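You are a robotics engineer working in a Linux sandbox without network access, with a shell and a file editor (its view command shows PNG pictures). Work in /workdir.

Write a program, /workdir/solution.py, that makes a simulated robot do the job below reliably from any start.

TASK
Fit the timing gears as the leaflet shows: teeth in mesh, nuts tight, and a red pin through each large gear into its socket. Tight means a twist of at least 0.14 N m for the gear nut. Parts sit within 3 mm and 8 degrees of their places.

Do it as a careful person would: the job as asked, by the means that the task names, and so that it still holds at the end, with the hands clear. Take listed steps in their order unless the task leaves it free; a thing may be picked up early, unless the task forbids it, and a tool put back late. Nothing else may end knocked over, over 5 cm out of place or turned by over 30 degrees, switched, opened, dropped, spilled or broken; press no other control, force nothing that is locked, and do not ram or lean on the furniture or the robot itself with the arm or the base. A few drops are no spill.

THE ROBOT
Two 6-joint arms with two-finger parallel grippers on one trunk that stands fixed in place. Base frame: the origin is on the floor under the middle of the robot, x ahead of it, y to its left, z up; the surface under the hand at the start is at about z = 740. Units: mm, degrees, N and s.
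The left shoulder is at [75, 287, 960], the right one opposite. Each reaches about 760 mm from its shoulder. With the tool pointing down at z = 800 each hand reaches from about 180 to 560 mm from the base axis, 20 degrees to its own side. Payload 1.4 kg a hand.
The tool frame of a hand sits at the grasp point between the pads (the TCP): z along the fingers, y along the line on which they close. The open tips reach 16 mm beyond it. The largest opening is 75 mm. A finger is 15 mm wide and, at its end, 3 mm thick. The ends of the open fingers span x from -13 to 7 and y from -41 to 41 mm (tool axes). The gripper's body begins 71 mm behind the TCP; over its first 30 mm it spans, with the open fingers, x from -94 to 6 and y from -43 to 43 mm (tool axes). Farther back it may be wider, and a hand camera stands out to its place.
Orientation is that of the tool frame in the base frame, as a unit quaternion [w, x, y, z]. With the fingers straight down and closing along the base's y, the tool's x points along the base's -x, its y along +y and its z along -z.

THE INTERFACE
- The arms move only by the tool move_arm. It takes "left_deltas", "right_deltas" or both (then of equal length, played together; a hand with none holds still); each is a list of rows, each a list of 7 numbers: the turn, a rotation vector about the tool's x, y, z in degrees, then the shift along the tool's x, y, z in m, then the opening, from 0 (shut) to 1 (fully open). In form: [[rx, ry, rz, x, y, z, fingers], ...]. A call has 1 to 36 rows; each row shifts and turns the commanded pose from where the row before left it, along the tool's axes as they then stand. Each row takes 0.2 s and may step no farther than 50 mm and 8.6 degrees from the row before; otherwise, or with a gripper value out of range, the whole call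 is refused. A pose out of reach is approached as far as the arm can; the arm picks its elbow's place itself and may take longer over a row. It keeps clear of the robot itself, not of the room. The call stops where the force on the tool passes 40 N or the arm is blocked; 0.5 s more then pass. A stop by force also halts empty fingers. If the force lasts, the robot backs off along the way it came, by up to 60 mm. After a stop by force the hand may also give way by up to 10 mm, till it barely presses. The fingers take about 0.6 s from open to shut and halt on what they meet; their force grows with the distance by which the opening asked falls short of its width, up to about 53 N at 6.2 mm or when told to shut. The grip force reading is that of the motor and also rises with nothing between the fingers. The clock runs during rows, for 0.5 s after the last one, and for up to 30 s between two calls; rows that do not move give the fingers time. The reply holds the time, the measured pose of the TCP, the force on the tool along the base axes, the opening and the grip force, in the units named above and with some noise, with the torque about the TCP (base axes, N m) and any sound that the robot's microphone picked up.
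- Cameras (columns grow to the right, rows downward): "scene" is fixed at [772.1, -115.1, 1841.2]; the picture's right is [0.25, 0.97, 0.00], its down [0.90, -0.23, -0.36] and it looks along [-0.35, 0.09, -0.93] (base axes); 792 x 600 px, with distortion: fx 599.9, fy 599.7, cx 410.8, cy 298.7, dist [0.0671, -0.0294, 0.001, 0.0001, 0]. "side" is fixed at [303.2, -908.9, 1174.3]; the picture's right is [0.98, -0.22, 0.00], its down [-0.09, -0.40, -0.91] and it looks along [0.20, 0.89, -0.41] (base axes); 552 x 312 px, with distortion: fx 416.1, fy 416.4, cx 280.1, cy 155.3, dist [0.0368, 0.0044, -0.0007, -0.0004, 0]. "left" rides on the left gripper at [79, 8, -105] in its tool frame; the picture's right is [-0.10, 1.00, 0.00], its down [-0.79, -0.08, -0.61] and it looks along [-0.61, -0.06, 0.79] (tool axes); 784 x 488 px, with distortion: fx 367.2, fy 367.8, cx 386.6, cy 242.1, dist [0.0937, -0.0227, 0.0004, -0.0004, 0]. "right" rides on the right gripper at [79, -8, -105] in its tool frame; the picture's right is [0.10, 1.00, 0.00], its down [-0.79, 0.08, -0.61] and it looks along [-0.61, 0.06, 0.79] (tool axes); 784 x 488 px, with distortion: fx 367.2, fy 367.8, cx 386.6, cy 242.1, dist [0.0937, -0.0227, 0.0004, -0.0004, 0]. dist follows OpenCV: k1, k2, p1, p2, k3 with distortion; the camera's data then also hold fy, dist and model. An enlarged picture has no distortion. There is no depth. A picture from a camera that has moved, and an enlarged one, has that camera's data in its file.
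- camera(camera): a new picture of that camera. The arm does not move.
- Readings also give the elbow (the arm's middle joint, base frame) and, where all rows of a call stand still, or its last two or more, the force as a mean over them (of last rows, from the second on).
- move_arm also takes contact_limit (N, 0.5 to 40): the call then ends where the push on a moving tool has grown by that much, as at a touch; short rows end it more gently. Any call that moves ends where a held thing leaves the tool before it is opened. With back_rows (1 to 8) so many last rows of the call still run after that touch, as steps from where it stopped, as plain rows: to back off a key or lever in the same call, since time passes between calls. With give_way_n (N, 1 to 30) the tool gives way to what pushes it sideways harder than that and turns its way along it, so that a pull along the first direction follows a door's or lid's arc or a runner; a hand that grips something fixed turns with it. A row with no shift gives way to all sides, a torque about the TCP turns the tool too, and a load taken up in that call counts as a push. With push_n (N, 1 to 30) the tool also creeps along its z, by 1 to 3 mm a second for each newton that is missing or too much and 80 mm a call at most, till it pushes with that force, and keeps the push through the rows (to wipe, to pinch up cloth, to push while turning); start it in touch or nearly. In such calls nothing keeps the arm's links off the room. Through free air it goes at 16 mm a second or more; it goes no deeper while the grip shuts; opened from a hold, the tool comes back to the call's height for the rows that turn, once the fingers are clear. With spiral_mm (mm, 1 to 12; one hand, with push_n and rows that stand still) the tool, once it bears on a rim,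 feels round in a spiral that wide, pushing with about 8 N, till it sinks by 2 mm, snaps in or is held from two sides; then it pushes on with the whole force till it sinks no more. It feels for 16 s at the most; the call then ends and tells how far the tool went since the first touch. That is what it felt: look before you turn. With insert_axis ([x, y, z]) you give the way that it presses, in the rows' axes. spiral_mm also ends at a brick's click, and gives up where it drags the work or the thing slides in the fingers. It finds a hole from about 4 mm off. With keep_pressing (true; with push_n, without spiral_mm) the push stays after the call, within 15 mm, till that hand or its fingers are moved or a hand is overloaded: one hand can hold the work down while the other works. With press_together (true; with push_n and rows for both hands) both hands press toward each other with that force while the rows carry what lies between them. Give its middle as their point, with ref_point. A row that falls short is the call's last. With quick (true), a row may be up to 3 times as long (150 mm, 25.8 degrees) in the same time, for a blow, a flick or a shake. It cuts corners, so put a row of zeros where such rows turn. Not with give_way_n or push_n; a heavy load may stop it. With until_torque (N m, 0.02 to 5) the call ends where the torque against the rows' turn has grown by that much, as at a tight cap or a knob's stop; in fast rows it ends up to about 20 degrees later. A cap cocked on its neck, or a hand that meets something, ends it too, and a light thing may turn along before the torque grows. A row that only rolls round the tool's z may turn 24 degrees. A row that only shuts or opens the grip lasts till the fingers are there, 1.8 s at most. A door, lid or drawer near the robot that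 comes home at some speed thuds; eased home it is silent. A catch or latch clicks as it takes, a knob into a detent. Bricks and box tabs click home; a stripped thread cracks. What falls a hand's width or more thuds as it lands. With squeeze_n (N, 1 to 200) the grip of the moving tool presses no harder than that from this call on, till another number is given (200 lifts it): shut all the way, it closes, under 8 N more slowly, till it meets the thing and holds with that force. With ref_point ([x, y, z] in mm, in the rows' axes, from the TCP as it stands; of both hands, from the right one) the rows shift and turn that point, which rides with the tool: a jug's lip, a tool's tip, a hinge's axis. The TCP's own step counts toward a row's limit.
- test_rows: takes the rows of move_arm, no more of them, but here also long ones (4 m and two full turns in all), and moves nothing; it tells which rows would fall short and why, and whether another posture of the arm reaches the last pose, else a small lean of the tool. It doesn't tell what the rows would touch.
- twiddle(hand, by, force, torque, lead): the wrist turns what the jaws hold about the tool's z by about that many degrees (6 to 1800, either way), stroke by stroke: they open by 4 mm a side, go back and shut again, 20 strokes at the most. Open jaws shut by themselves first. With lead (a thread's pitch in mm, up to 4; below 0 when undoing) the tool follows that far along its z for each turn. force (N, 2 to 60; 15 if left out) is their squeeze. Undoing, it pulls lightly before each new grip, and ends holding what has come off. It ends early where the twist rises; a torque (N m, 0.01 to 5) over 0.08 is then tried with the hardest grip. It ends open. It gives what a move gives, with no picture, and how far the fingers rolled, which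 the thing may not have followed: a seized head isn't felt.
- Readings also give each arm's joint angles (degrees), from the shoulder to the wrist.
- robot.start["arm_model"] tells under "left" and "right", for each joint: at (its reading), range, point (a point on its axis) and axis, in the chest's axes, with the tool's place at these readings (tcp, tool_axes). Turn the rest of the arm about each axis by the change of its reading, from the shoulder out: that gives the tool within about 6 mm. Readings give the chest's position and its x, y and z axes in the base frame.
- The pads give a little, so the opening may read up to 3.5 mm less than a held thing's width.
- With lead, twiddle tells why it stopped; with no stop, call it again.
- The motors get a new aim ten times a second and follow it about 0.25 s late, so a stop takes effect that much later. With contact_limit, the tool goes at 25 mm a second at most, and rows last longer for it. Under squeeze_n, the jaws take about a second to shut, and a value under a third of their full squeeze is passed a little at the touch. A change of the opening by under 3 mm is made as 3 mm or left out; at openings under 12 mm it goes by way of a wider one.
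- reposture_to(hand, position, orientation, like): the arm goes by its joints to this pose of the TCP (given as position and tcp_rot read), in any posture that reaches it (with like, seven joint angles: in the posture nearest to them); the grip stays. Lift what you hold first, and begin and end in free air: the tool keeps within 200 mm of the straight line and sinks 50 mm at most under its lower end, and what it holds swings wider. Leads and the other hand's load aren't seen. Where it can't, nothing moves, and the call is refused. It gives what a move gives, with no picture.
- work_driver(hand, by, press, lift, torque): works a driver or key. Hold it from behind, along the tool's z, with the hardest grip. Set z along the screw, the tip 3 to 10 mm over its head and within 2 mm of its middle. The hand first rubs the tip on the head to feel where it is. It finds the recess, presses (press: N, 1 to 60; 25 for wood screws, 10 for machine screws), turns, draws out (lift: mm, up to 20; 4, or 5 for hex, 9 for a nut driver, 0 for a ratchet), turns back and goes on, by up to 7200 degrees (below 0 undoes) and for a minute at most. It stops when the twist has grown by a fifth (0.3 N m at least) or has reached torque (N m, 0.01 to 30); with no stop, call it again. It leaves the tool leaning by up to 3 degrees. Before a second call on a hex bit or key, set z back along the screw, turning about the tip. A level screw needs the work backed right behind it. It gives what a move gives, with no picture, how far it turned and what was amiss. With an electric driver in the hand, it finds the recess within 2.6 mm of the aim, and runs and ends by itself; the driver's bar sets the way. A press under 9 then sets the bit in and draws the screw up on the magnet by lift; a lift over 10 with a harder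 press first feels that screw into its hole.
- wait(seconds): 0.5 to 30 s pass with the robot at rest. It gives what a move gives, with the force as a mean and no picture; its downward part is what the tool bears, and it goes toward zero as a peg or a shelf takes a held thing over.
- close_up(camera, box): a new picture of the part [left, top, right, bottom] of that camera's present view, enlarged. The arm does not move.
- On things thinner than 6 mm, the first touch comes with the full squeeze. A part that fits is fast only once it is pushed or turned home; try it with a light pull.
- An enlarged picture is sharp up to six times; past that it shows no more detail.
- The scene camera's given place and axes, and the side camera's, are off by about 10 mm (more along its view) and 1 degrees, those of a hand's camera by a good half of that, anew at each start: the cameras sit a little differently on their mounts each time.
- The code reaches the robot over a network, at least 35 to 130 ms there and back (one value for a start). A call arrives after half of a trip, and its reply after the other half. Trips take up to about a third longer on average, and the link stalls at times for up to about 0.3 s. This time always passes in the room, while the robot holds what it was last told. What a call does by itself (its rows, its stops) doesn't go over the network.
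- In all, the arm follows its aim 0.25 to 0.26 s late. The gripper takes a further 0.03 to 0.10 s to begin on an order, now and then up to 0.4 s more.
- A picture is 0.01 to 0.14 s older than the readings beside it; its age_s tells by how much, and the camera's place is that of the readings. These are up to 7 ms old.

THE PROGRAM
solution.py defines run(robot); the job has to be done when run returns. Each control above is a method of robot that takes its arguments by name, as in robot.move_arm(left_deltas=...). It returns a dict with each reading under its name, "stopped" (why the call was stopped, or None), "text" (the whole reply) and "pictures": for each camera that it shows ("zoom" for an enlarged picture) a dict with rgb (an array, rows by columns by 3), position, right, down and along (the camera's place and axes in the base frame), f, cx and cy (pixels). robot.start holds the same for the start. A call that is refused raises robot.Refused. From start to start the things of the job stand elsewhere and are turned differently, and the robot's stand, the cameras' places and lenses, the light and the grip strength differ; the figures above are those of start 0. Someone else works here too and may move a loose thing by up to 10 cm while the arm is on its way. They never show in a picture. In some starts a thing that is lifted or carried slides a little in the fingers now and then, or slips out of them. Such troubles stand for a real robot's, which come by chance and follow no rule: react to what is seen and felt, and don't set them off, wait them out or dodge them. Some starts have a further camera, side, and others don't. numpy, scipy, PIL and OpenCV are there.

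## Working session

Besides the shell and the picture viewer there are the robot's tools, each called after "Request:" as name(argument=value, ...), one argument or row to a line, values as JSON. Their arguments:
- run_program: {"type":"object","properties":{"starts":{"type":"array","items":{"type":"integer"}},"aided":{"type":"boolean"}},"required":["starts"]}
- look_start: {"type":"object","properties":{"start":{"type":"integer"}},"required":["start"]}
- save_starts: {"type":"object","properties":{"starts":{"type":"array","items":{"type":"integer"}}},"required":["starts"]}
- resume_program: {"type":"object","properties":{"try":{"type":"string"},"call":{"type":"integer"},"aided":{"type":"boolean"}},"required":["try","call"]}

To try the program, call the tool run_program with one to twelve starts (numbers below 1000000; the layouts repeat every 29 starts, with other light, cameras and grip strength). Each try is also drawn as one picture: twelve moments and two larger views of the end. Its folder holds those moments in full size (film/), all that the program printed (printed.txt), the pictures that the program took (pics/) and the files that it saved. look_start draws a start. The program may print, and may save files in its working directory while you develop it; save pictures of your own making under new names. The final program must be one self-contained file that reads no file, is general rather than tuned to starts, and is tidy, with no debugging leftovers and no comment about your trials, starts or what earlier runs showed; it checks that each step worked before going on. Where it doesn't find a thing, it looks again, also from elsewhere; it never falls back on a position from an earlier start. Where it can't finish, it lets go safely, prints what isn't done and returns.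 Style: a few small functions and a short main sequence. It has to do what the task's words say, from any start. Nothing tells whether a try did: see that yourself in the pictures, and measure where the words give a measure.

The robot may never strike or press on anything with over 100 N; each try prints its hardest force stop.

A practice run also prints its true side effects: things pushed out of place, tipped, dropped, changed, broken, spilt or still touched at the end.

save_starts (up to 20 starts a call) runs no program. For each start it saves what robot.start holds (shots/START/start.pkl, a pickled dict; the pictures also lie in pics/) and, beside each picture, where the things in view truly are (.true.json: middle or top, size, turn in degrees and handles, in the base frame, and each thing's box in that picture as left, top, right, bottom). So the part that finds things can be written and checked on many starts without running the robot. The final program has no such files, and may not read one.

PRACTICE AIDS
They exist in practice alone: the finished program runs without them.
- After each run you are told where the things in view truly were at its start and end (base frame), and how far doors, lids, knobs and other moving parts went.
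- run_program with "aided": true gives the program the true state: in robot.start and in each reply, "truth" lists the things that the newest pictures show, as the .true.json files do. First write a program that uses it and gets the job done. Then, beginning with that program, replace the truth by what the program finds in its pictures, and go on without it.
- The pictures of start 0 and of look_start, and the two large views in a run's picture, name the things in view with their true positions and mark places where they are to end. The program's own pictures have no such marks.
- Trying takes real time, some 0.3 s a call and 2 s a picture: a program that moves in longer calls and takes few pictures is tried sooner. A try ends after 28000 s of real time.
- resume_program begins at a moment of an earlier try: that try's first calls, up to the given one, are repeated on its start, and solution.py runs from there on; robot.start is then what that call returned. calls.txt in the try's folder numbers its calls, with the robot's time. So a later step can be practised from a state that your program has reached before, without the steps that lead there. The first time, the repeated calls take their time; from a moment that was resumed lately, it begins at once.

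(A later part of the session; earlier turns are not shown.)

Request:
run_program(
  starts=[2,4,5,6,7,20,23,26,24,10,17,28],
)

```text
start 2: the program ran to its end; ended at 1881 s after 1111 calls; force stops 0; side effects: none; picture: runs/026_start2/film.png
truly, at the start (base frame, mm): idler bush middle [434.0, 249.0, 752.0], turned -17.0 degrees; idler gear middle [496.0, 170.0, 752.0], turned -13.0 degrees; gear washer middle [515.0, -316.0, 754.0], turned -90.0 degrees; crank gear middle [664.0, 114.0, 752.0], turned 150.0 degrees; gear washer middle [515.0, -372.0, 754.0], turned -90.0 degrees; cam gear middle [333.0, -166.0, 752.0], turned -116.0 degrees; gear washer middle [515.0, -428.0, 754.0], turned -90.0 degrees; pump gear middle [750.0, -401.0, 752.0], turned 20.0 degrees; gear washer middle [515.0, -484.0, 754.0], turned -90.0 degrees; timing pin middle [649.0, -565.0, 766.0], turned 54.0 degrees; timing pin middle [461.0, -315.0, 766.0], turned 168.0 degrees; gear nut middle [667.0, -63.0, 746.0], turned 50.0 degrees; gear nut middle [449.0, -461.0, 746.0], turned 138.0 degrees; gear nut middle [404.0, -338.0, 746.0], turned -120.0 degrees; gear nut middle [359.0, -321.0, 746.0], turned 100.0 degrees; timing case middle [525.0, -98.0, 771.0], turned -90.0 degrees
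truly, at the end (base frame, mm): idler bush middle [530.0, -99.0, 770.0], turned -53.0 degrees; idler gear middle [530.0, -100.0, 770.0], turned -29.0 degrees; gear washer middle [557.0, -28.0, 784.0], turned -62.0 degrees; crank gear middle [474.0, -98.0, 770.0], turned 146.0 degrees; gear washer middle [530.0, -99.0, 784.0], turned -72.0 degrees; cam gear middle [557.0, -28.0, 770.0], turned 67.0 degrees; gear washer middle [554.0, -172.0, 784.0], turned -83.0 degrees; pump gear middle [555.0, -172.0, 770.0], turned -74.0 degrees; gear washer middle [474.0, -98.0, 784.0], turned -73.0 degrees; timing pin middle [562.0, -198.0, 774.0], turned 23.0 degrees; timing pin middle [568.0, -3.0, 774.0], turned -142.0 degrees; gear nut middle [557.0, -28.0, 793.0], turned 49.0 degrees; gear nut middle [474.0, -98.0, 793.0], turned 161.0 degrees; gear nut middle [530.0, -99.0, 793.0], turned -80.0 degrees; gear nut middle [555.0, -172.0, 793.0], turned 88.0 degrees
end 20 calls 1111 real 2992

start 4: the program ran to its end; ended at 171 s after 141 calls; force stops 0; side effects: none; picture: runs/026_start4/film.png
truly, at the start (base frame, mm): idler bush middle [387.0, 170.0, 752.0], turned 155.0 degrees; idler gear middle [638.0, 451.0, 752.0], turned -5.0 degrees; gear washer middle [565.0, -216.0, 754.0], turned -90.0 degrees; crank gear middle [697.0, 355.0, 752.0], turned -37.0 degrees; gear washer middle [565.0, -272.0, 754.0], turned -90.0 degrees; cam gear middle [422.0, 270.0, 752.0], turned 96.0 degrees; gear washer middle [565.0, -328.0, 754.0], turned -90.0 degrees; pump gear middle [671.0, -244.0, 752.0], turned -145.0 degrees; gear washer middle [565.0, -384.0, 754.0], turned -90.0 degrees; timing pin middle [485.0, -300.0, 766.0], turned -95.0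 degrees; timing pin middle [420.0, -262.0, 766.0], turned 155.0 degrees; gear nut middle [762.0, -149.0, 746.0], turned 151.0 degrees; gear nut middle [400.0, 0.0, 746.0], turned -141.0 degrees; gear nut middle [413.0, -63.0, 746.0], turned 28.0 degrees; gear nut middle [721.0, -100.0, 746.0], turned 143.0 degrees; timing case middle [575.0, 2.0, 771.0], turned -90.0 degrees
truly, at the end (base frame, mm): idler bush middle [580.0, 0.0, 770.0], turned 134.0 degrees; idler gear middle [638.0, 451.0, 752.0], turned -5.0 degrees; gear washer middle [565.0, -216.0, 754.0], turned -90.0 degrees; crank gear middle [697.0, 355.0, 752.0], turned -37.0 degrees; gear washer middle [565.0, -272.0, 754.0], turned -90.0 degrees; cam gear middle [605.0, 73.0, 770.0], turned 66.0 degrees; gear washer middle [565.0, -328.0, 754.0], turned -90.0 degrees; pump gear middle [671.0, -244.0, 752.0], turned -145.0 degrees; gear washer middle [565.0, -384.0, 754.0], turned -90.0 degrees; timing pin middle [485.0, -300.0, 766.0], turned -95.0 degrees; timing pin middle [420.0, -262.0, 766.0], turned 155.0 degrees; gear nut middle [762.0, -149.0, 746.0], turned 151.0 degrees; gear nut middle [400.0, 0.0, 746.0], turned -141.0 degrees; gear nut middle [413.0, -63.0, 746.0], turned 28.0 degrees; gear nut middle [721.0, -100.0, 746.0], turned 143.0 degrees; timing case middle [574.0, 2.0, 771.0], turned -90.0 degrees
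T2[135] the arm is held up
Stopped because the arm is held up. Not done: fit gear cam, fit gear idler, fit gear pump, fit gear crank, fit washer cam, fit washer idler, fit washer pump, fit washer crank, start nut cam, tighten nut cam, start nut idler, tighten nut idler, start nut pump, tighten nut pump, start nut crank, tighten nut crank, fit pin cam, fit pin pump.
end 3 calls 141 real 193

start 5: the program ran to its end; ended at 1559 s after 933 calls; force stops 0; side effects: none; picture: runs/026_start5/film.png
truly, at the start (base frame, mm): idler bush middle [297.0, 175.0, 752.0], turned -51.0 degrees; idler gear middle [314.0, 366.0, 752.0], turned 110.0 degrees; gear washer middle [415.0, -266.0, 754.0], turned -90.0 degrees; crank gear middle [286.0, 84.0, 752.0], turned 92.0 degrees; gear washer middle [415.0, -322.0, 754.0], turned -90.0 degrees; cam gear middle [480.0, 250.0, 752.0], turned 52.0 degrees; gear washer middle [416.0, -365.0, 753.0], turned -86.0 degrees; pump gear middle [306.0, -296.0, 752.0], turned -8.0 degrees; gear washer middle [415.0, -434.0, 754.0], turned -90.0 degrees; timing pin middle [425.0, -536.0, 766.0], turned 61.0 degrees; timing pin middle [564.0, -419.0, 766.0], turned -32.0 degrees; gear nut middle [257.0, -141.0, 746.0], turned 15.0 degrees; gear nut middle [263.0, -428.0, 746.0], turned 35.0 degrees; gear nut middle [373.0, -456.0, 746.0], turned 180.0 degrees; gear nut middle [679.0, -340.0, 746.0], turned 137.0 degrees; timing case middle [425.0, -48.0, 771.0], turned -90.0 degrees
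truly, at the end (base frame, mm): idler bush middle [430.0, -49.0, 770.0], turned -55.0 degrees; idler gear middle [430.0, -49.0, 770.0], turned 35.0 degrees; gear washer middle [455.0, 23.0, 784.0], turned -50.0 degrees; crank gear middle [373.0, -49.0, 770.0], turned 45.0 degrees; gear washer middle [429.0, -50.0, 784.0], turned -119.0 degrees; cam gear middle [455.0, 23.0, 770.0], turned 68.0 degrees; gear washer middle [455.0, -121.0, 784.0], turned -143.0 degrees; pump gear middle [456.0, -121.0, 770.0], turned -73.0 degrees; gear washer middle [374.0, -50.0, 784.0], turned -53.0 degrees; timing pin middle [464.0, -147.0, 774.0], turned 32.0 degrees; timing pin middle [466.0, 48.0, 774.0], turned 38.0 degrees; gear nut middle [455.0, 23.0, 793.0], turned 41.0 degrees; gear nut middle [373.0, -49.0, 793.0], turned 122.0 degrees; gear nut middle [456.0, -121.0, 793.0], turned -139.0 degrees; gear nut middle [429.0, -49.0, 793.0], turned 173.0 degrees
T12[502] the nut is not where it should be
end 20 calls 933 real 2531

start 6: the program ran to its end; ended at 655 s after 529 calls; force stops 0; side effects: none; picture: runs/026_start6/film.png
truly, at the start (base frame, mm): idler bush middle [294.0, 290.0, 752.0], turned -163.0 degrees; idler gear middle [432.0, 426.0, 752.0], turned 41.0 degrees; gear washer middle [415.0, -166.0, 754.0], turned -90.0 degrees; crank gear middle [416.0, 259.0, 752.0], turned -129.0 degrees; gear washer middle [413.0, -217.0, 754.0], turned -90.0 degrees; cam gear middle [562.0, 266.0, 752.0], turned 70.0 degrees; gear washer middle [415.0, -278.0, 754.0], turned -90.0 degrees; pump gear middle [297.0, -299.0, 752.0], turned 93.0 degrees; gear washer middle [415.0, -334.0, 754.0], turned -90.0 degrees; timing pin middle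 [548.0, 48.0, 766.0], turned 7.0 degrees; timing pin middle [373.0, -220.0, 766.0], turned 135.0 degrees; gear nut middle [501.0, -408.0, 746.0], turned -171.0 degrees; gear nut middle [693.0, -271.0, 746.0], turned 70.0 degrees; gear nut middle [301.0, -401.0, 746.0], turned -61.0 degrees; gear nut middle [321.0, -125.0, 746.0], turned -41.0 degrees; timing case middle [425.0, 52.0, 771.0], turned -90.0 degrees
truly, at the end (base frame, mm): idler bush middle [430.0, 50.0, 770.0], turned -172.0 degrees; idler gear middle [430.0, 50.0, 770.0], turned -12.0 degrees; gear washer middle [440.0, 99.0, 771.0], turned -89.0 degrees; crank gear middle [374.0, 50.0, 770.0], turned -135.0 degrees; gear washer middle [413.0, -217.0, 754.0], turned -90.0 degrees; cam gear middle [456.0, 122.0, 770.0], turned 66.0 degrees; gear washer middle [415.0, -278.0, 754.0], turned -90.0 degrees; pump gear middle [456.0, -22.0, 770.0], turned -72.0 degrees; gear washer middle [415.0, -334.0, 754.0], turned -90.0 degrees; timing pin middle [548.0, 48.0, 766.0], turned 7.0 degrees; timing pin middle [373.0, -220.0, 766.0], turned 135.0 degrees; gear nut middle [501.0, -408.0, 746.0], turned -171.0 degrees; gear nut middle [693.0, -271.0, 746.0], turned 70.0 degrees; gear nut middle [301.0, -401.0, 746.0], turned -61.0 degrees; gear nut middle [321.0, -125.0, 746.0], turned -41.0 degrees
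T2[98] the large gear is not in the grip
T4[267] the large gear doesn't go in
T6[410] the washer doesn't sit in its place
T6[434] the washer is not where it should be
T6[459] the washer is not where it should be
T6[483] the washer is not where it should be
T6[505] the washer is not where it should be
T6[527] the washer is not where it should be
Stopped because the washer is not where it should be. Not done: fit washer cam, fit washer idler, fit washer pump, fit washer crank, start nut cam, tighten nut cam, start nut idler, tighten nut idler, start nut pump, tighten nut pump, start nut crank, tighten nut crank, fit pin cam, fit pin pump.
end 7 calls 529 real 844

start 7: the program ran to its end; ended at 1444 s after 898 calls; force stops 0; side effects: none; picture: runs/026_start7/film.png
truly, at the start (base frame, mm): idler bush middle [695.0, 452.0, 752.0], turned -98.0 degrees; idler gear middle [451.0, 300.0, 752.0], turned -58.0 degrees; gear washer middle [566.0, -161.0, 754.0], turned -95.0 degrees; crank gear middle [556.0, 278.0, 752.0], turned 43.0 degrees; gear washer middle [565.0, -222.0, 754.0], turned -90.0 degrees; cam gear middle [391.0, 105.0, 752.0], turned -28.0 degrees; gear washer middle [565.0, -278.0, 754.0], turned -90.0 degrees; pump gear middle [691.0, -208.0, 752.0], turned -108.0 degrees; gear washer middle [565.0, -334.0, 754.0], turned -90.0 degrees; timing pin middle [428.0, -137.0, 766.0], turned 151.0 degrees; timing pin middle [732.0, -364.0, 766.0], turned 14.0 degrees; gear nut middle [483.0, -245.0, 746.0], turned 62.0 degrees; gear nut middle [473.0, -174.0, 746.0], turned -94.0 degrees; gear nut middle [424.0, -57.0, 746.0], turned 178.0 degrees; gear nut middle [459.0, -303.0, 746.0], turned -172.0 degrees; timing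 case middle [575.0, 52.0, 771.0], turned -90.0 degrees
truly, at the end (base frame, mm): idler bush middle [578.0, 48.0, 770.0], turned -135.0 degrees; idler gear middle [579.0, 48.0, 770.0], turned -76.0 degrees; gear washer middle [603.0, 120.0, 784.0], turned -68.0 degrees; crank gear middle [522.0, 47.0, 770.0], turned 24.0 degrees; gear washer middle [578.0, 48.0, 784.0], turned -61.0 degrees; cam gear middle [604.0, 120.0, 770.0], turned 68.0 degrees; gear washer middle [605.0, -24.0, 784.0], turned -59.0 degrees; pump gear middle [605.0, -24.0, 770.0], turned -70.0 degrees; gear washer middle [523.0, 47.0, 784.0], turned -64.0 degrees; timing pin middle [428.0, -137.0, 766.0], turned 151.0 degrees; timing pin middle [732.0, -364.0, 766.0], turned 14.0 degrees; gear nut middle [605.0, -24.0, 802.0], turned 60.0 degrees; gear nut middle [578.0, 48.0, 793.0], turned -135.0 degrees; gear nut middle [604.0, 120.0, 793.0], turned -179.0 degrees; gear nut middle [459.0, -303.0, 746.0], turned -172.0 degrees; timing case middle [573.0, 50.0, 771.0], turned -90.0 degrees
T1[59] the bush is not where it should be
T5[298] the large gear is not where it should be
T9[437] the washer doesn't sit in its place
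T9[457] the washer is not where it should be
T14[892] the arm is held up
Stopped because the arm is held up. Not done: start nut pump, tighten nut pump, start nut crank, tighten nut crank, fit pin cam, fit pin pump.
end 15 calls 898 real 2241

start 20: the program ran to its end; ended at 267 s after 200 calls; force stops 0; side effects: none; picture: runs/026_start20/film.png
truly, at the start (base frame, mm): idler bush middle [631.0, -13.0, 752.0], turned -145.0 degrees; idler gear middle [450.0, 320.0, 752.0], turned 137.0 degrees; gear washer middle [465.0, -316.0, 754.0], turned -90.0 degrees; crank gear middle [311.0, 98.0, 752.0], turned 55.0 degrees; gear washer middle [465.0, -372.0, 754.0], turned -90.0 degrees; cam gear middle [531.0, 145.0, 752.0], turned -48.0 degrees; gear washer middle [467.0, -416.0, 753.0], turned -85.0 degrees; pump gear middle [618.0, -318.0, 752.0], turned -88.0 degrees; gear washer middle [465.0, -484.0, 754.0], turned -90.0 degrees; timing pin middle [520.0, -512.0, 766.0], turned 64.0 degrees; timing pin middle [378.0, -352.0, 766.0], turned 54.0 degrees; gear nut middle [510.0, -302.0, 746.0], turned 95.0 degrees; gear nut middle [640.0, -170.0, 746.0], turned 108.0 degrees; gear nut middle [399.0, -605.0, 746.0], turned 115.0 degrees; gear nut middle [650.0, -416.0, 746.0], turned 136.0 degrees; timing case middle [475.0, -98.0, 771.0], turned -90.0 degrees
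truly, at the end (base frame, mm): idler bush middle [480.0, -100.0, 770.0], turned -167.0 degrees; idler gear middle [480.0, -100.0, 770.0], turned 82.0 degrees; gear washer middle [465.0, -316.0, 754.0], turned -90.0 degrees; crank gear middle [311.0, 98.0, 752.0], turned 55.0 degrees; gear washer middle [465.0, -372.0, 754.0], turned -90.0 degrees; cam gear middle [506.0, -28.0, 770.0], turned 67.0 degrees; gear washer middle [467.0, -416.0, 753.0], turned -85.0 degrees; pump gear middle [618.0, -318.0, 752.0], turned -88.0 degrees; gear washer middle [465.0, -484.0, 754.0], turned -90.0 degrees; timing pin middle [520.0, -512.0, 766.0], turned 64.0 degrees; timing pin middle [378.0, -352.0, 766.0], turned 54.0 degrees; gear nut middle [510.0, -302.0, 746.0], turned 95.0 degrees; gear nut middle [640.0, -170.0, 746.0], turned 108.0 degrees; gear nut middle [399.0, -605.0, 746.0], turned 115.0 degrees; gear nut middle [650.0, -416.0, 746.0], turned 136.0 degrees
T3[195] the arm is held up
Stopped because the arm is held up. Not done: fit gear idler, fit gear pump, fit gear crank, fit washer cam, fit washer idler, fit washer pump, fit washer crank, start nut cam, tighten nut cam, start nut idler, tighten nut idler, start nut pump, tighten nut pump, start nut crank, tighten nut crank, fit pin cam, fit pin pump.
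end 4 calls 200 real 310

start 23: the program ran to its end; ended at 1879 s after 1149 calls; force stops 0; side effects: none; picture: runs/026_start23/film.png
truly, at the start (base frame, mm): idler bush middle [454.0, 162.0, 752.0], turned 113.0 degrees; idler gear middle [708.0, 397.0, 752.0], turned -18.0 degrees; gear washer middle [515.0, -266.0, 754.0], turned -90.0 degrees; crank gear middle [456.0, 241.0, 752.0], turned 45.0 degrees; gear washer middle [515.0, -322.0, 754.0], turned -90.0 degrees; cam gear middle [655.0, 179.0, 752.0], turned 154.0 degrees; gear washer middle [515.0, -378.0, 754.0], turned -90.0 degrees; pump gear middle [611.0, -282.0, 752.0], turned -99.0 degrees; gear washer middle [515.0, -434.0, 754.0], turned -90.0 degrees; timing pin middle [333.0, -231.0, 766.0], turned -149.0 degrees; timing pin middle [639.0, -343.0, 747.0], turned -10.0 degrees; gear nut middle [614.0, -555.0, 746.0], turned -74.0 degrees; gear nut middle [463.0, -267.0, 746.0], turned 117.0 degrees; gear nut middle [519.0, -526.0, 746.0], turned 37.0 degrees; gear nut middle [391.0, -181.0, 746.0], turned 61.0 degrees; timing case middle [525.0, -48.0, 771.0], turned -90.0 degrees
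truly, at the end (base frame, mm): idler bush middle [529.0, -50.0, 770.0], turned 94.0 degrees; idler gear middle [530.0, -50.0, 770.0], turned -92.0 degrees; gear washer middle [555.0, 21.0, 784.0], turned -62.0 degrees; crank gear middle [474.0, -50.0, 770.0], turned 51.0 degrees; gear washer middle [529.0, -51.0, 784.0], turned -61.0 degrees; cam gear middle [556.0, 22.0, 770.0], turned 67.0 degrees; gear washer middle [555.0, -123.0, 784.0], turned -71.0 degrees; pump gear middle [556.0, -123.0, 770.0], turned -71.0 degrees; gear washer middle [474.0, -51.0, 784.0], turned -59.0 degrees; timing pin middle [567.0, 47.0, 774.0], turned -170.0 degrees; timing pin middle [639.0, -343.0, 747.0], turned -10.0 degrees; gear nut middle [474.0, -50.0, 793.0], turned -31.0 degrees; gear nut middle [529.0, -50.0, 793.0], turned 112.0 degrees; gear nut middle [556.0, -123.0, 793.0], turned 102.0 degrees; gear nut middle [556.0, 22.0, 793.0], turned 45.0 degrees
T2[105] the large gear is caught on something
T19[1102] no hand can take the pin to its place
T19[1113] no hand can take the pin to its place
T19[1122] no hand can take the pin to its place
T19[1131] no hand can take the pin to its place
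T19[1140] no hand can take the pin to its place
T19[1149] no hand can take the pin to its place
Stopped because no hand can take the pin to its place. Not done: fit pin pump.
end 20 calls 1149 real 3180

start 26: the program ran to its end; ended at 1569 s after 918 calls; force stops 0; side effects: none; picture: runs/026_start26/film.png
truly, at the start (base frame, mm): idler bush middle [327.0, 294.0, 752.0], turned 44.0 degrees; idler gear middle [479.0, 418.0, 752.0], turned -151.0 degrees; gear washer middle [365.0, -166.0, 754.0], turned -90.0 degrees; crank gear middle [468.0, 291.0, 752.0], turned -142.0 degrees; gear washer middle [365.0, -222.0, 754.0], turned -90.0 degrees; cam gear middle [206.0, 115.0, 752.0], turned 170.0 degrees; gear washer middle [365.0, -278.0, 754.0], turned -90.0 degrees; pump gear middle [221.0, -256.0, 752.0], turned -4.0 degrees; gear washer middle [364.0, -340.0, 754.0], turned -89.0 degrees; timing pin middle [418.0, -300.0, 766.0], turned 62.0 degrees; timing pin middle [430.0, -117.0, 766.0], turned 72.0 degrees; gear nut middle [246.0, -348.0, 746.0], turned -139.0 degrees; gear nut middle [607.0, -316.0, 746.0], turned -46.0 degrees; gear nut middle [277.0, -163.0, 746.0], turned -123.0 degrees; gear nut middle [514.0, -244.0, 746.0], turned 149.0 degrees; timing case middle [375.0, 52.0, 771.0], turned -90.0 degrees
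truly, at the end (base frame, mm): idler bush middle [379.0, 50.0, 770.0], turned -3.0 degrees; idler gear middle [380.0, 50.0, 770.0], turned 177.0 degrees; gear washer middle [405.0, 122.0, 784.0], turned -60.0 degrees; crank gear middle [323.0, 51.0, 770.0], turned -162.0 degrees; gear washer middle [379.0, 51.0, 784.0], turned -40.0 degrees; cam gear middle [406.0, 123.0, 770.0], turned 67.0 degrees; gear washer middle [405.0, -23.0, 784.0], turned -50.0 degrees; pump gear middle [405.0, -22.0, 770.0], turned -74.0 degrees; gear washer middle [323.0, 50.0, 784.0], turned -37.0 degrees; timing pin middle [413.0, -48.0, 774.0], turned 162.0 degrees; timing pin middle [416.0, 147.0, 774.0], turned 112.0 degrees; gear nut middle [323.0, 50.0, 793.0], turned -49.0 degrees; gear nut middle [405.0, -22.0, 793.0], turned -2.0 degrees; gear nut middle [405.0, 123.0, 793.0], turned -69.0 degrees; gear nut middle [379.0, 50.0, 793.0], turned -167.0 degrees
T3[120] the idler gear is not where it should be
end 20 calls 918 real 2557

start 24: the program ran to its end; ended at 224 s after 197 calls; force stops 0; side effects: none; picture: runs/026_start24/film.png
truly, at the start (base frame, mm): idler bush middle [569.0, 364.0, 752.0], turned 34.0 degrees; idler gear middle [506.0, 229.0, 752.0], turned 81.0 degrees; gear washer middle [565.0, -266.0, 754.0], turned -90.0 degrees; crank gear middle [421.0, 30.0, 752.0], turned -173.0 degrees; gear washer middle [565.0, -322.0, 754.0], turned -90.0 degrees; cam gear middle [680.0, 225.0, 752.0], turned -150.0 degrees; gear washer middle [565.0, -378.0, 754.0], turned -90.0 degrees; pump gear middle [693.0, -295.0, 752.0], turned -38.0 degrees; gear washer middle [565.0, -434.0, 754.0], turned -90.0 degrees; timing pin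 middle [432.0, -475.0, 766.0], turned -59.0 degrees; timing pin middle [481.0, -218.0, 766.0], turned 104.0 degrees; gear nut middle [408.0, -91.0, 746.0], turned 141.0 degrees; gear nut middle [460.0, -336.0, 746.0], turned 95.0 degrees; gear nut middle [714.0, -154.0, 746.0], turned -134.0 degrees; gear nut middle [521.0, -244.0, 746.0], turned -171.0 degrees; timing case middle [575.0, -48.0, 771.0], turned -90.0 degrees
truly, at the end (base frame, mm): idler bush middle [580.0, -50.0, 770.0], turned -7.0 degrees; idler gear middle [506.0, 229.0, 752.0], turned 81.0 degrees; gear washer middle [565.0, -266.0, 754.0], turned -90.0 degrees; crank gear middle [421.0, 30.0, 752.0], turned -173.0 degrees; gear washer middle [565.0, -322.0, 754.0], turned -90.0 degrees; cam gear middle [606.0, 22.0, 770.0], turned 65.0 degrees; gear washer middle [565.0, -378.0, 754.0], turned -90.0 degrees; pump gear middle [693.0, -295.0, 752.0], turned -38.0 degrees; gear washer middle [565.0, -434.0, 754.0], turned -90.0 degrees; timing pin middle [432.0, -475.0, 766.0], turned -59.0 degrees; timing pin middle [481.0, -218.0, 766.0], turned 104.0 degrees; gear nut middle [408.0, -91.0, 746.0], turned 141.0 degrees; gear nut middle [460.0, -336.0, 746.0], turned 95.0 degrees; gear nut middle [714.0, -154.0, 746.0], turned -134.0 degrees; gear nut middle [521.0, -244.0, 746.0], turned -171.0 degrees; timing case middle [575.0, -48.0, 771.0], turned -90.0 degrees
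T2[101] the large gear is not where it should be
T2[191] the arm is held up
Stopped because the arm is held up. Not done: fit gear cam, fit gear idler, fit gear pump, fit gear crank, fit washer cam, fit washer idler, fit washer pump, fit washer crank, start nut cam, tighten nut cam, start nut idler, tighten nut idler, start nut pump, tighten nut pump, start nut crank, tighten nut crank, fit pin cam, fit pin pump.
end 3 calls 197 real 288

start 10: the program ran to its end; ended at 285 s after 318 calls; force stops 0; side effects: none; picture: runs/026_start10/film.png
truly, at the start (base frame, mm): idler bush middle [362.0, 237.0, 752.0], turned -97.0 degrees; idler gear middle [648.0, 311.0, 752.0], turned -92.0 degrees; gear washer middle [515.0, -116.0, 754.0], turned -90.0 degrees; crank gear middle [497.0, 568.0, 752.0], turned -26.0 degrees; gear washer middle [515.0, -172.0, 754.0], turned -90.0 degrees; cam gear middle [421.0, 442.0, 752.0], turned 39.0 degrees; gear washer middle [515.0, -228.0, 754.0], turned -90.0 degrees; pump gear middle [760.0, -204.0, 752.0], turned -79.0 degrees; gear washer middle [515.0, -284.0, 754.0], turned -90.0 degrees; timing pin middle [515.0, -367.0, 766.0], turned 116.0 degrees; timing pin middle [571.0, -112.0, 766.0], turned -48.0 degrees; gear nut middle [685.0, -46.0, 746.0], turned 108.0 degrees; gear nut middle [613.0, -139.0, 746.0], turned 38.0 degrees; gear nut middle [357.0, -38.0, 746.0], turned -176.0 degrees; gear nut middle [647.0, -94.0, 746.0], turned 137.0 degrees; timing case middle [525.0, 102.0, 771.0], turned -90.0 degrees
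truly, at the end (base frame, mm): idler bush middle [530.0, 100.0, 770.0], turned -111.0 degrees; idler gear middle [530.0, 99.0, 770.0], turned -110.0 degrees; gear washer middle [515.0, -116.0, 754.0], turned -90.0 degrees; crank gear middle [497.0, 568.0, 752.0], turned -26.0 degrees; gear washer middle [515.0, -172.0, 754.0], turned -90.0 degrees; cam gear middle [556.0, 172.0, 770.0], turned 57.0 degrees; gear washer middle [515.0, -228.0, 754.0], turned -90.0 degrees; pump gear middle [760.0, -204.0, 752.0], turned -79.0 degrees; gear washer middle [515.0, -284.0, 754.0], turned -90.0 degrees; timing pin middle [515.0, -367.0, 766.0], turned 116.0 degrees; timing pin middle [571.0, -112.0, 766.0], turned -48.0 degrees; gear nut middle [685.0, -46.0, 746.0], turned 108.0 degrees; gear nut middle [613.0, -139.0, 746.0], turned 38.0 degrees; gear nut middle [357.0, -38.0, 746.0], turned -176.0 degrees; gear nut middle [647.0, -94.0, 746.0], turned 137.0 degrees
T4[214] no hand can take the large gear to its place
T4[236] no hand can take the large gear to its place
T4[257] no hand can take the large gear to its place
T4[278] no hand can take the large gear to its place
T4[298] no hand can take the large gear to its place
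T4[318] no hand can take the large gear to its place
Stopped because no hand can take the large gear to its place. Not done: fit gear pump, fit gear crank, fit washer cam, fit washer idler, fit washer pump, fit washer crank, start nut cam, tighten nut cam, start nut idler, tighten nut idler, start nut pump, tighten nut pump, start nut crank, tighten nut crank, fit pin cam, fit pin pump.
end 5 calls 318 real 490

start 17: the program ran to its end; ended at 2085 s after 1145 calls; force stops 0; side effects: none; picture: runs/026_start17/film.png
truly, at the start (base frame, mm): idler bush middle [657.0, 220.0, 752.0], turned -126.0 degrees; idler gear middle [732.0, 403.0, 752.0], turned -155.0 degrees; gear washer middle [515.0, -216.0, 754.0], turned -90.0 degrees; crank gear middle [460.0, 197.0, 752.0], turned -165.0 degrees; gear washer middle [515.0, -272.0, 754.0], turned -90.0 degrees; cam gear middle [414.0, 314.0, 752.0], turned -175.0 degrees; gear washer middle [515.0, -328.0, 754.0], turned -90.0 degrees; pump gear middle [681.0, -239.0, 752.0], turned -89.0 degrees; gear washer middle [515.0, -384.0, 754.0], turned -90.0 degrees; timing pin middle [589.0, -420.0, 766.0], turned -64.0 degrees; timing pin middle [495.0, -462.0, 766.0], turned 111.0 degrees; gear nut middle [340.0, -147.0, 746.0], turned -93.0 degrees; gear nut middle [437.0, -455.0, 746.0], turned -172.0 degrees; gear nut middle [427.0, -255.0, 746.0], turned -96.0 degrees; gear nut middle [708.0, -65.0, 746.0], turned -145.0 degrees
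truly, at the end (base frame, mm): idler bush middle [530.0, 0.0, 770.0], turned -148.0 degrees; idler gear middle [530.0, 0.0, 770.0], turned 143.0 degrees; gear washer middle [556.0, 71.0, 784.0], turned -52.0 degrees; crank gear middle [474.0, 0.0, 770.0], turned -157.0 degrees; gear washer middle [529.0, 0.0, 784.0], turned -61.0 degrees; cam gear middle [556.0, 72.0, 770.0], turned 67.0 degrees; gear washer middle [556.0, -73.0, 784.0], turned -70.0 degrees; pump gear middle [556.0, -73.0, 770.0], turned -72.0 degrees; gear washer middle [474.0, 0.0, 784.0], turned -49.0 degrees; timing pin middle [567.0, 97.0, 774.0], turned -13.0 degrees; timing pin middle [564.0, -99.0, 774.0], turned -149.0 degrees; gear nut middle [530.0, 0.0, 793.0], turned -72.0 degrees; gear nut middle [474.0, 0.0, 793.0], turned -128.0 degrees; gear nut middle [556.0, -73.0, 793.0], turned -78.0 degrees; gear nut middle [556.0, 72.0, 793.0], turned 170.0 degrees
end 20 calls 1145 real 3603

start 28: the program ran to its end; ended at 149 s after 184 calls; force stops 0; side effects: none; picture: runs/026_start28/film.png
truly, at the start (base frame, mm): idler bush middle [746.0, 396.0, 752.0], turned -102.0 degrees; idler gear middle [544.0, 455.0, 752.0], turned -55.0 degrees; gear washer middle [515.0, -166.0, 754.0], turned -90.0 degrees; crank gear middle [359.0, 178.0, 752.0], turned -164.0 degrees; gear washer middle [515.0, -222.0, 754.0], turned -90.0 degrees; cam gear middle [616.0, 281.0, 752.0], turned 157.0 degrees; gear washer middle [515.0, -278.0, 754.0], turned -90.0 degrees; pump gear middle [602.0, -177.0, 752.0], turned 14.0 degrees; gear washer middle [515.0, -334.0, 754.0], turned -90.0 degrees; timing pin middle [615.0, -442.0, 766.0], turned 98.0 degrees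; timing pin middle [345.0, -211.0, 766.0], turned 78.0 degrees; gear nut middle [401.0, -417.0, 746.0], turned 168.0 degrees; gear nut middle [414.0, -313.0, 746.0], turned -14.0 degrees; gear nut middle [711.0, -151.0, 746.0], turned -18.0 degrees; gear nut middle [369.0, -143.0, 746.0], turned -1.0 degrees; timing case middle [525.0, 52.0, 771.0], turned -90.0 degrees
truly, at the end (base frame, mm): idler bush middle [746.0, 396.0, 752.0], turned -102.0 degrees; idler gear middle [544.0, 455.0, 752.0], turned -55.0 degrees; gear washer middle [515.0, -166.0, 754.0], turned -90.0 degrees; crank gear middle [359.0, 178.0, 752.0], turned -164.0 degrees; gear washer middle [515.0, -222.0, 754.0], turned -90.0 degrees; cam gear middle [616.0, 281.0, 752.0], turned 157.0 degrees; gear washer middle [515.0, -278.0, 754.0], turned -90.0 degrees; pump gear middle [602.0, -177.0, 752.0], turned 14.0 degrees; gear washer middle [515.0, -334.0, 754.0], turned -90.0 degrees; timing pin middle [615.0, -442.0, 766.0], turned 98.0 degrees; timing pin middle [345.0, -211.0, 766.0], turned 78.0 degrees; gear nut middle [401.0, -417.0, 746.0], turned 168.0 degrees; gear nut middle [414.0, -313.0, 746.0], turned -14.0 degrees; gear nut middle [711.0, -151.0, 746.0], turned -18.0 degrees; gear nut middle [369.0, -143.0, 746.0], turned -1.0 degrees
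T1[61] no hand can take the bush to its place
T1[90] no hand can take the bush to its place
T1[115] no hand can take the bush to its place
T1[138] no hand can take the bush to its place
T1[161] no hand can take the bush to its place
T1[184] no hand can take the bush to its place
Stopped because no hand can take the bush to its place. Not done: fit bush, fit gear cam, fit gear idler, fit gear pump, fit gear crank, fit washer cam, fit washer idler, fit washer pump, fit washer crank, start nut cam, tighten nut cam, start nut idler, tighten nut idler, start nut pump, tighten nut pump, start nut crank, tighten nut crank, fit pin cam, fit pin pump.
end 2 calls 184 real 247
```

```bash
cd /workdir; for r in 4 20 24 7; do echo "== $r"; grep -B4 -A1 "!!" runs/026_start$r/log.txt | grep -v "stroke\|--" | cut -c1-260 | tail -22; done
```

```text
== 4
[127 t160]    case left 0.11 innov [0. 0. 0.]
[128 t160]    poor fit 0.12 (601.7 65.4 17.6 y65.0 t0.0)
[128 t160]    TROUBLE in inspect the large gear is not where it should be
[129 t161]    !! left hand out of reach, approached as far as the arm can: row 1 (row 1: the arm is stretched; short by 5.0 mm and 1.0 degrees)
[130 t163]    !! left hand out of reach, approached as far as the arm can: row 1 (row 1: the arm is stretched; short by 20.0 mm and 0.0 degrees)
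[131 t163]    !! left hand out of reach, approached as far as the arm can: row 1 (row 1: the arm is stretched; short by 10.0 mm and 1.0 degrees)
[132 t164]    !! left hand out of reach, approached as far as the arm can: row 1 (row 1: the arm can't take that pose from this posture; short by 11.0 mm and 0.0 degrees)
[133 t165]    !! left hand out of reach, approached as far as the arm can: row 1 (row 1: the arm is stretched; short by 11.0 mm and 1.0 degrees)
[134 t166]    !! left hand out of reach, approached as far as the arm can: row 1 (row 1: the arm can't take that pose from this posture; short by 16.0 mm and 0.0 degrees)
[135 t166]    !! left hand out of reach, approached as far as the arm can: row 1 (row 1: the arm can't take that pose from this posture; short by 8.0 mm and 1.0 degrees)
[135 t166]    TROUBLE in swing the arm is held up
[135 t166]  FAILED the arm is held up
[135 t166]  > free_hands 
[136 t167]   !! left hand out of reach, approached as far as the arm can: row 1 (row 1: the arm can't take that pose from this posture; short by 13.0 mm and 0.0 degrees)
[137 t168]   !! left hand out of reach, approached as far as the arm can: row 1 (row 1: the arm can't take that pose from this posture; short by 11.0 mm and 0.0 degrees)
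[138 t169]   !! left hand out of reach, approached as far as the arm can: row 1 (row 1: the arm can't take that pose from this posture; short by 13.0 mm and 0.0 degrees)
[138 t169]   TROUBLE in swing the arm is held up
[138 t169]  > free_hands 
[139 t170]   !! left hand out of reach, approached as far as the arm can: row 1 (row 1: the arm can't take that pose from this posture; short by 15.0 mm and 0.0 degrees)
[140 t170]   !! left hand out of reach, approached as far as the arm can: row 1 (row 1: the arm can't take that pose from this posture; short by 17.0 mm and 0.0 degrees)
[141 t171]   !! left hand out of reach, approached as far as the arm can: row 1 (row 1: the arm can't take that pose from this posture; short by 15.0 mm and 0.0 degrees)
[141 t171]   TROUBLE in swing the arm is held up
== 20
[183 t246]   held 0.88 moved [ 0.03 -0.01 -0.    0.03  0.05  0.01]
[184 t246]   case left 0.81 innov [-0.05  0.58 -1.32]
[184 t246]   height_seen off [ 0.31 -0.31] z 17.9 tilt [ 1.08 -0.71] yaw -0.2
[184 t246]  > leave  left idler 
[187 t250]   !! left hand out of reach, approached as far as the arm can: row 6 (row 6: the arm can't take that pose from this posture; short by 5.0 mm and 0.0 degrees)
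[187 t250]   > sits  left idler gear@(485.5 -103.3 17.9 y-42.9 t1.3)  1.50
[188 t250]    case left 0.74 innov [-2.09  1.41 -2.18]
[189 t250]    inspect left idler gear@(485.3 -103.2 16.1 y-43.1 t1.1) 0.84 case:(0.1 -0.2 16.1 y-42.8 t1.1)
[190 t251]  !! left hand out of reach, approached as far as the arm can: row 1 (row 1: the arm can't take that pose from this posture; short by 4.0 mm and 0.0 degrees)
[191 t252]  !! left hand out of reach, approached as far as the arm can: row 1 (row 1: the arm can't take that pose from this posture; short by 8.0 mm and 0.0 degrees)
[192 t253]  !! left hand out of reach, approached as far as the arm can: row 1 (row 1: the arm can't take that pose from this posture; short by 6.0 mm and 0.0 degrees)
[193 t254]  !! left hand out of reach, approached as far as the arm can: row 1 (row 1: the arm can't take that pose from this posture; short by 8.0 mm and 0.0 degrees)
[194 t254]  !! left hand out of reach, approached as far as the arm can: row 1 (row 1: the arm can't take that pose from this posture; short by 5.0 mm and 0.0 degrees)
[195 t255]  !! left hand out of reach, approached as far as the arm can: row 1 (row 1: the arm can't take that pose from this posture; short by 5.0 mm and 0.0 degrees)
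[195 t255]  TROUBLE in swing the arm is held up
[195 t255]  FAILED the arm is held up
[195 t255]  > free_hands 
[196 t256]   !! left hand out of reach, approached as far as the arm can: row 1 (row 1: the arm can't take that pose from this posture; short by 6.0 mm and 0.0 degrees)
[197 t257]   !! left hand out of reach, approached as far as the arm can: row 1 (row 1: the arm can't take that pose from this posture; short by 6.0 mm and 0.0 degrees)
[198 t258]   !! left hand out of reach, approached as far as the arm can: row 1 (row 1: the arm can't take that pose from this posture; short by 8.0 mm and 0.0 degrees)
[198 t258]   TROUBLE in swing the arm is held up
== 24
[181 t211]  > leave  left cam 
[184 t215]   !! left hand out of reach, approached as far as the arm can: row 5 (row 5: the arm is stretched; short by 5.0 mm and 0.0 degrees)
[184 t215]   > sits  left large gear@(596.6 35.3 17.7 y64.8 t0.4)  1.50
[185 t215]    case left 0.18 innov [0. 0. 0.]
[186 t215]    inspect left large gear@(597.2 34.8 15.9 y64.7 t1.0) 0.84 case:(26.9 71.4 15.9 y65.3 t1.0)
[187 t216]    !! left hand out of reach, approached as far as the arm can: row 1 (row 1: the arm is stretched; short by 15.0 mm and 0.0 degrees)
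[188 t217]    !! left hand out of reach, approached as far as the arm can: row 1 (row 1: the arm is stretched; short by 11.0 mm and 0.0 degrees)
[189 t218]    !! left hand out of reach, approached as far as the arm can: row 1 (row 1: the arm is stretched; short by 11.0 mm and 2.0 degrees)
[190 t219]    !! left hand out of reach, approached as far as the arm can: row 1 (row 1: the arm is stretched; short by 11.0 mm and 3.0 degrees)
[191 t220]    !! left hand out of reach, approached as far as the arm can: row 1 (row 1: the arm is stretched; short by 12.0 mm and 3.0 degrees)
[191 t220]    TROUBLE in swing the arm is held up
[191 t220]  FAILED the arm is held up
[191 t220]  > free_hands 
[192 t220]   !! left hand out of reach, approached as far as the arm can: row 1 (row 1: the arm is stretched; short by 17.0 mm and 0.0 degrees)
[193 t221]   !! left hand out of reach, approached as far as the arm can: row 1 (row 1: the arm is stretched; short by 17.0 mm and 0.0 degrees)
[194 t222]   !! left hand out of reach, approached as far as the arm can: row 1 (row 1: the arm is stretched; short by 19.0 mm and 1.0 degrees)
[194 t222]   TROUBLE in swing the arm is held up
[194 t222]  > free_hands 
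[195 t223]   !! left hand out of reach, approached as far as the arm can: row 1 (row 1: the arm is stretched; short by 17.0 mm and 1.0 degrees)
[196 t224]   !! left hand out of reach, approached as far as the arm can: row 1 (row 1: the arm is stretched; short by 16.0 mm and 0.0 degrees)
[197 t224]   !! left hand out of reach, approached as far as the arm can: row 1 (row 1: the arm is stretched; short by 13.0 mm and 0.0 degrees)
[197 t224]   TROUBLE in swing the arm is held up
== 7
[845 t1376]  !! stopped in row 3 (left hand): the torque grew by the amount asked; the commanded pose is now the measured one
[882 t1431]  > leave  right pump nut  2.50
[885 t1435]   > sits  right nut@(624.9 -25.4 54.4 y29.2 t0.9)  2.50
[886 t1435]    case right 0.33 innov [0. 0. 0.]
[887 t1435]    inspect right nut@(626.4 -24.6 51.6 y29.3 t1.2) 0.75 case:(26.6 -71.7 51.6 y30.1 t1.2)
[888 t1436]    !! right hand out of reach, approached as far as the arm can: row 1 (row 1: the arm is stretched; short by 5.0 mm and 1.0 degrees)
[889 t1437]    !! right hand out of reach, approached as far as the arm can: row 1 (row 1: the arm is stretched; short by 18.0 mm and 0.0 degrees)
[890 t1438]    !! right hand out of reach, approached as far as the arm can: row 1 (row 1: the arm is stretched; short by 8.0 mm and 1.0 degrees)
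[891 t1439]    !! right hand out of reach, approached as far as the arm can: row 1 (row 1: the arm is stretched; short by 9.0 mm and 1.0 degrees)
[892 t1440]    !! right hand out of reach, approached as far as the arm can: row 1 (row 1: the arm is stretched; short by 10.0 mm and 1.0 degrees)
[892 t1440]    TROUBLE in swing the arm is held up
[892 t1440]  FAILED the arm is held up
[892 t1440]  > free_hands 
[893 t1441]   !! right hand out of reach, approached as far as the arm can: row 1 (row 1: the arm is stretched; short by 16.0 mm and 0.0 degrees)
[894 t1441]   !! right hand out of reach, approached as far as the arm can: row 1 (row 1: the arm is stretched; short by 17.0 mm and 0.0 degrees)
[895 t1442]   !! right hand out of reach, approached as far as the arm can: row 1 (row 1: the arm is stretched; short by 16.0 mm and 0.0 degrees)
[895 t1442]   TROUBLE in swing the arm is held up
[895 t1442]  > free_hands 
[896 t1443]   !! right hand out of reach, approached as far as the arm can: row 1 (row 1: the arm can't take that pose from this posture; short by 10.0 mm and 0.0 degrees)
[897 t1444]   !! right hand out of reach, approached as far as the arm can: row 1 (row 1: the arm can't take that pose from this posture; short by 14.0 mm and 0.0 degrees)
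[898 t1444]   !! right hand out of reach, approached as far as the arm can: row 1 (row 1: the arm can't take that pose from this posture; short by 12.0 mm and 0.0 degrees)
[898 t1444]   TROUBLE in swing the arm is held up
```

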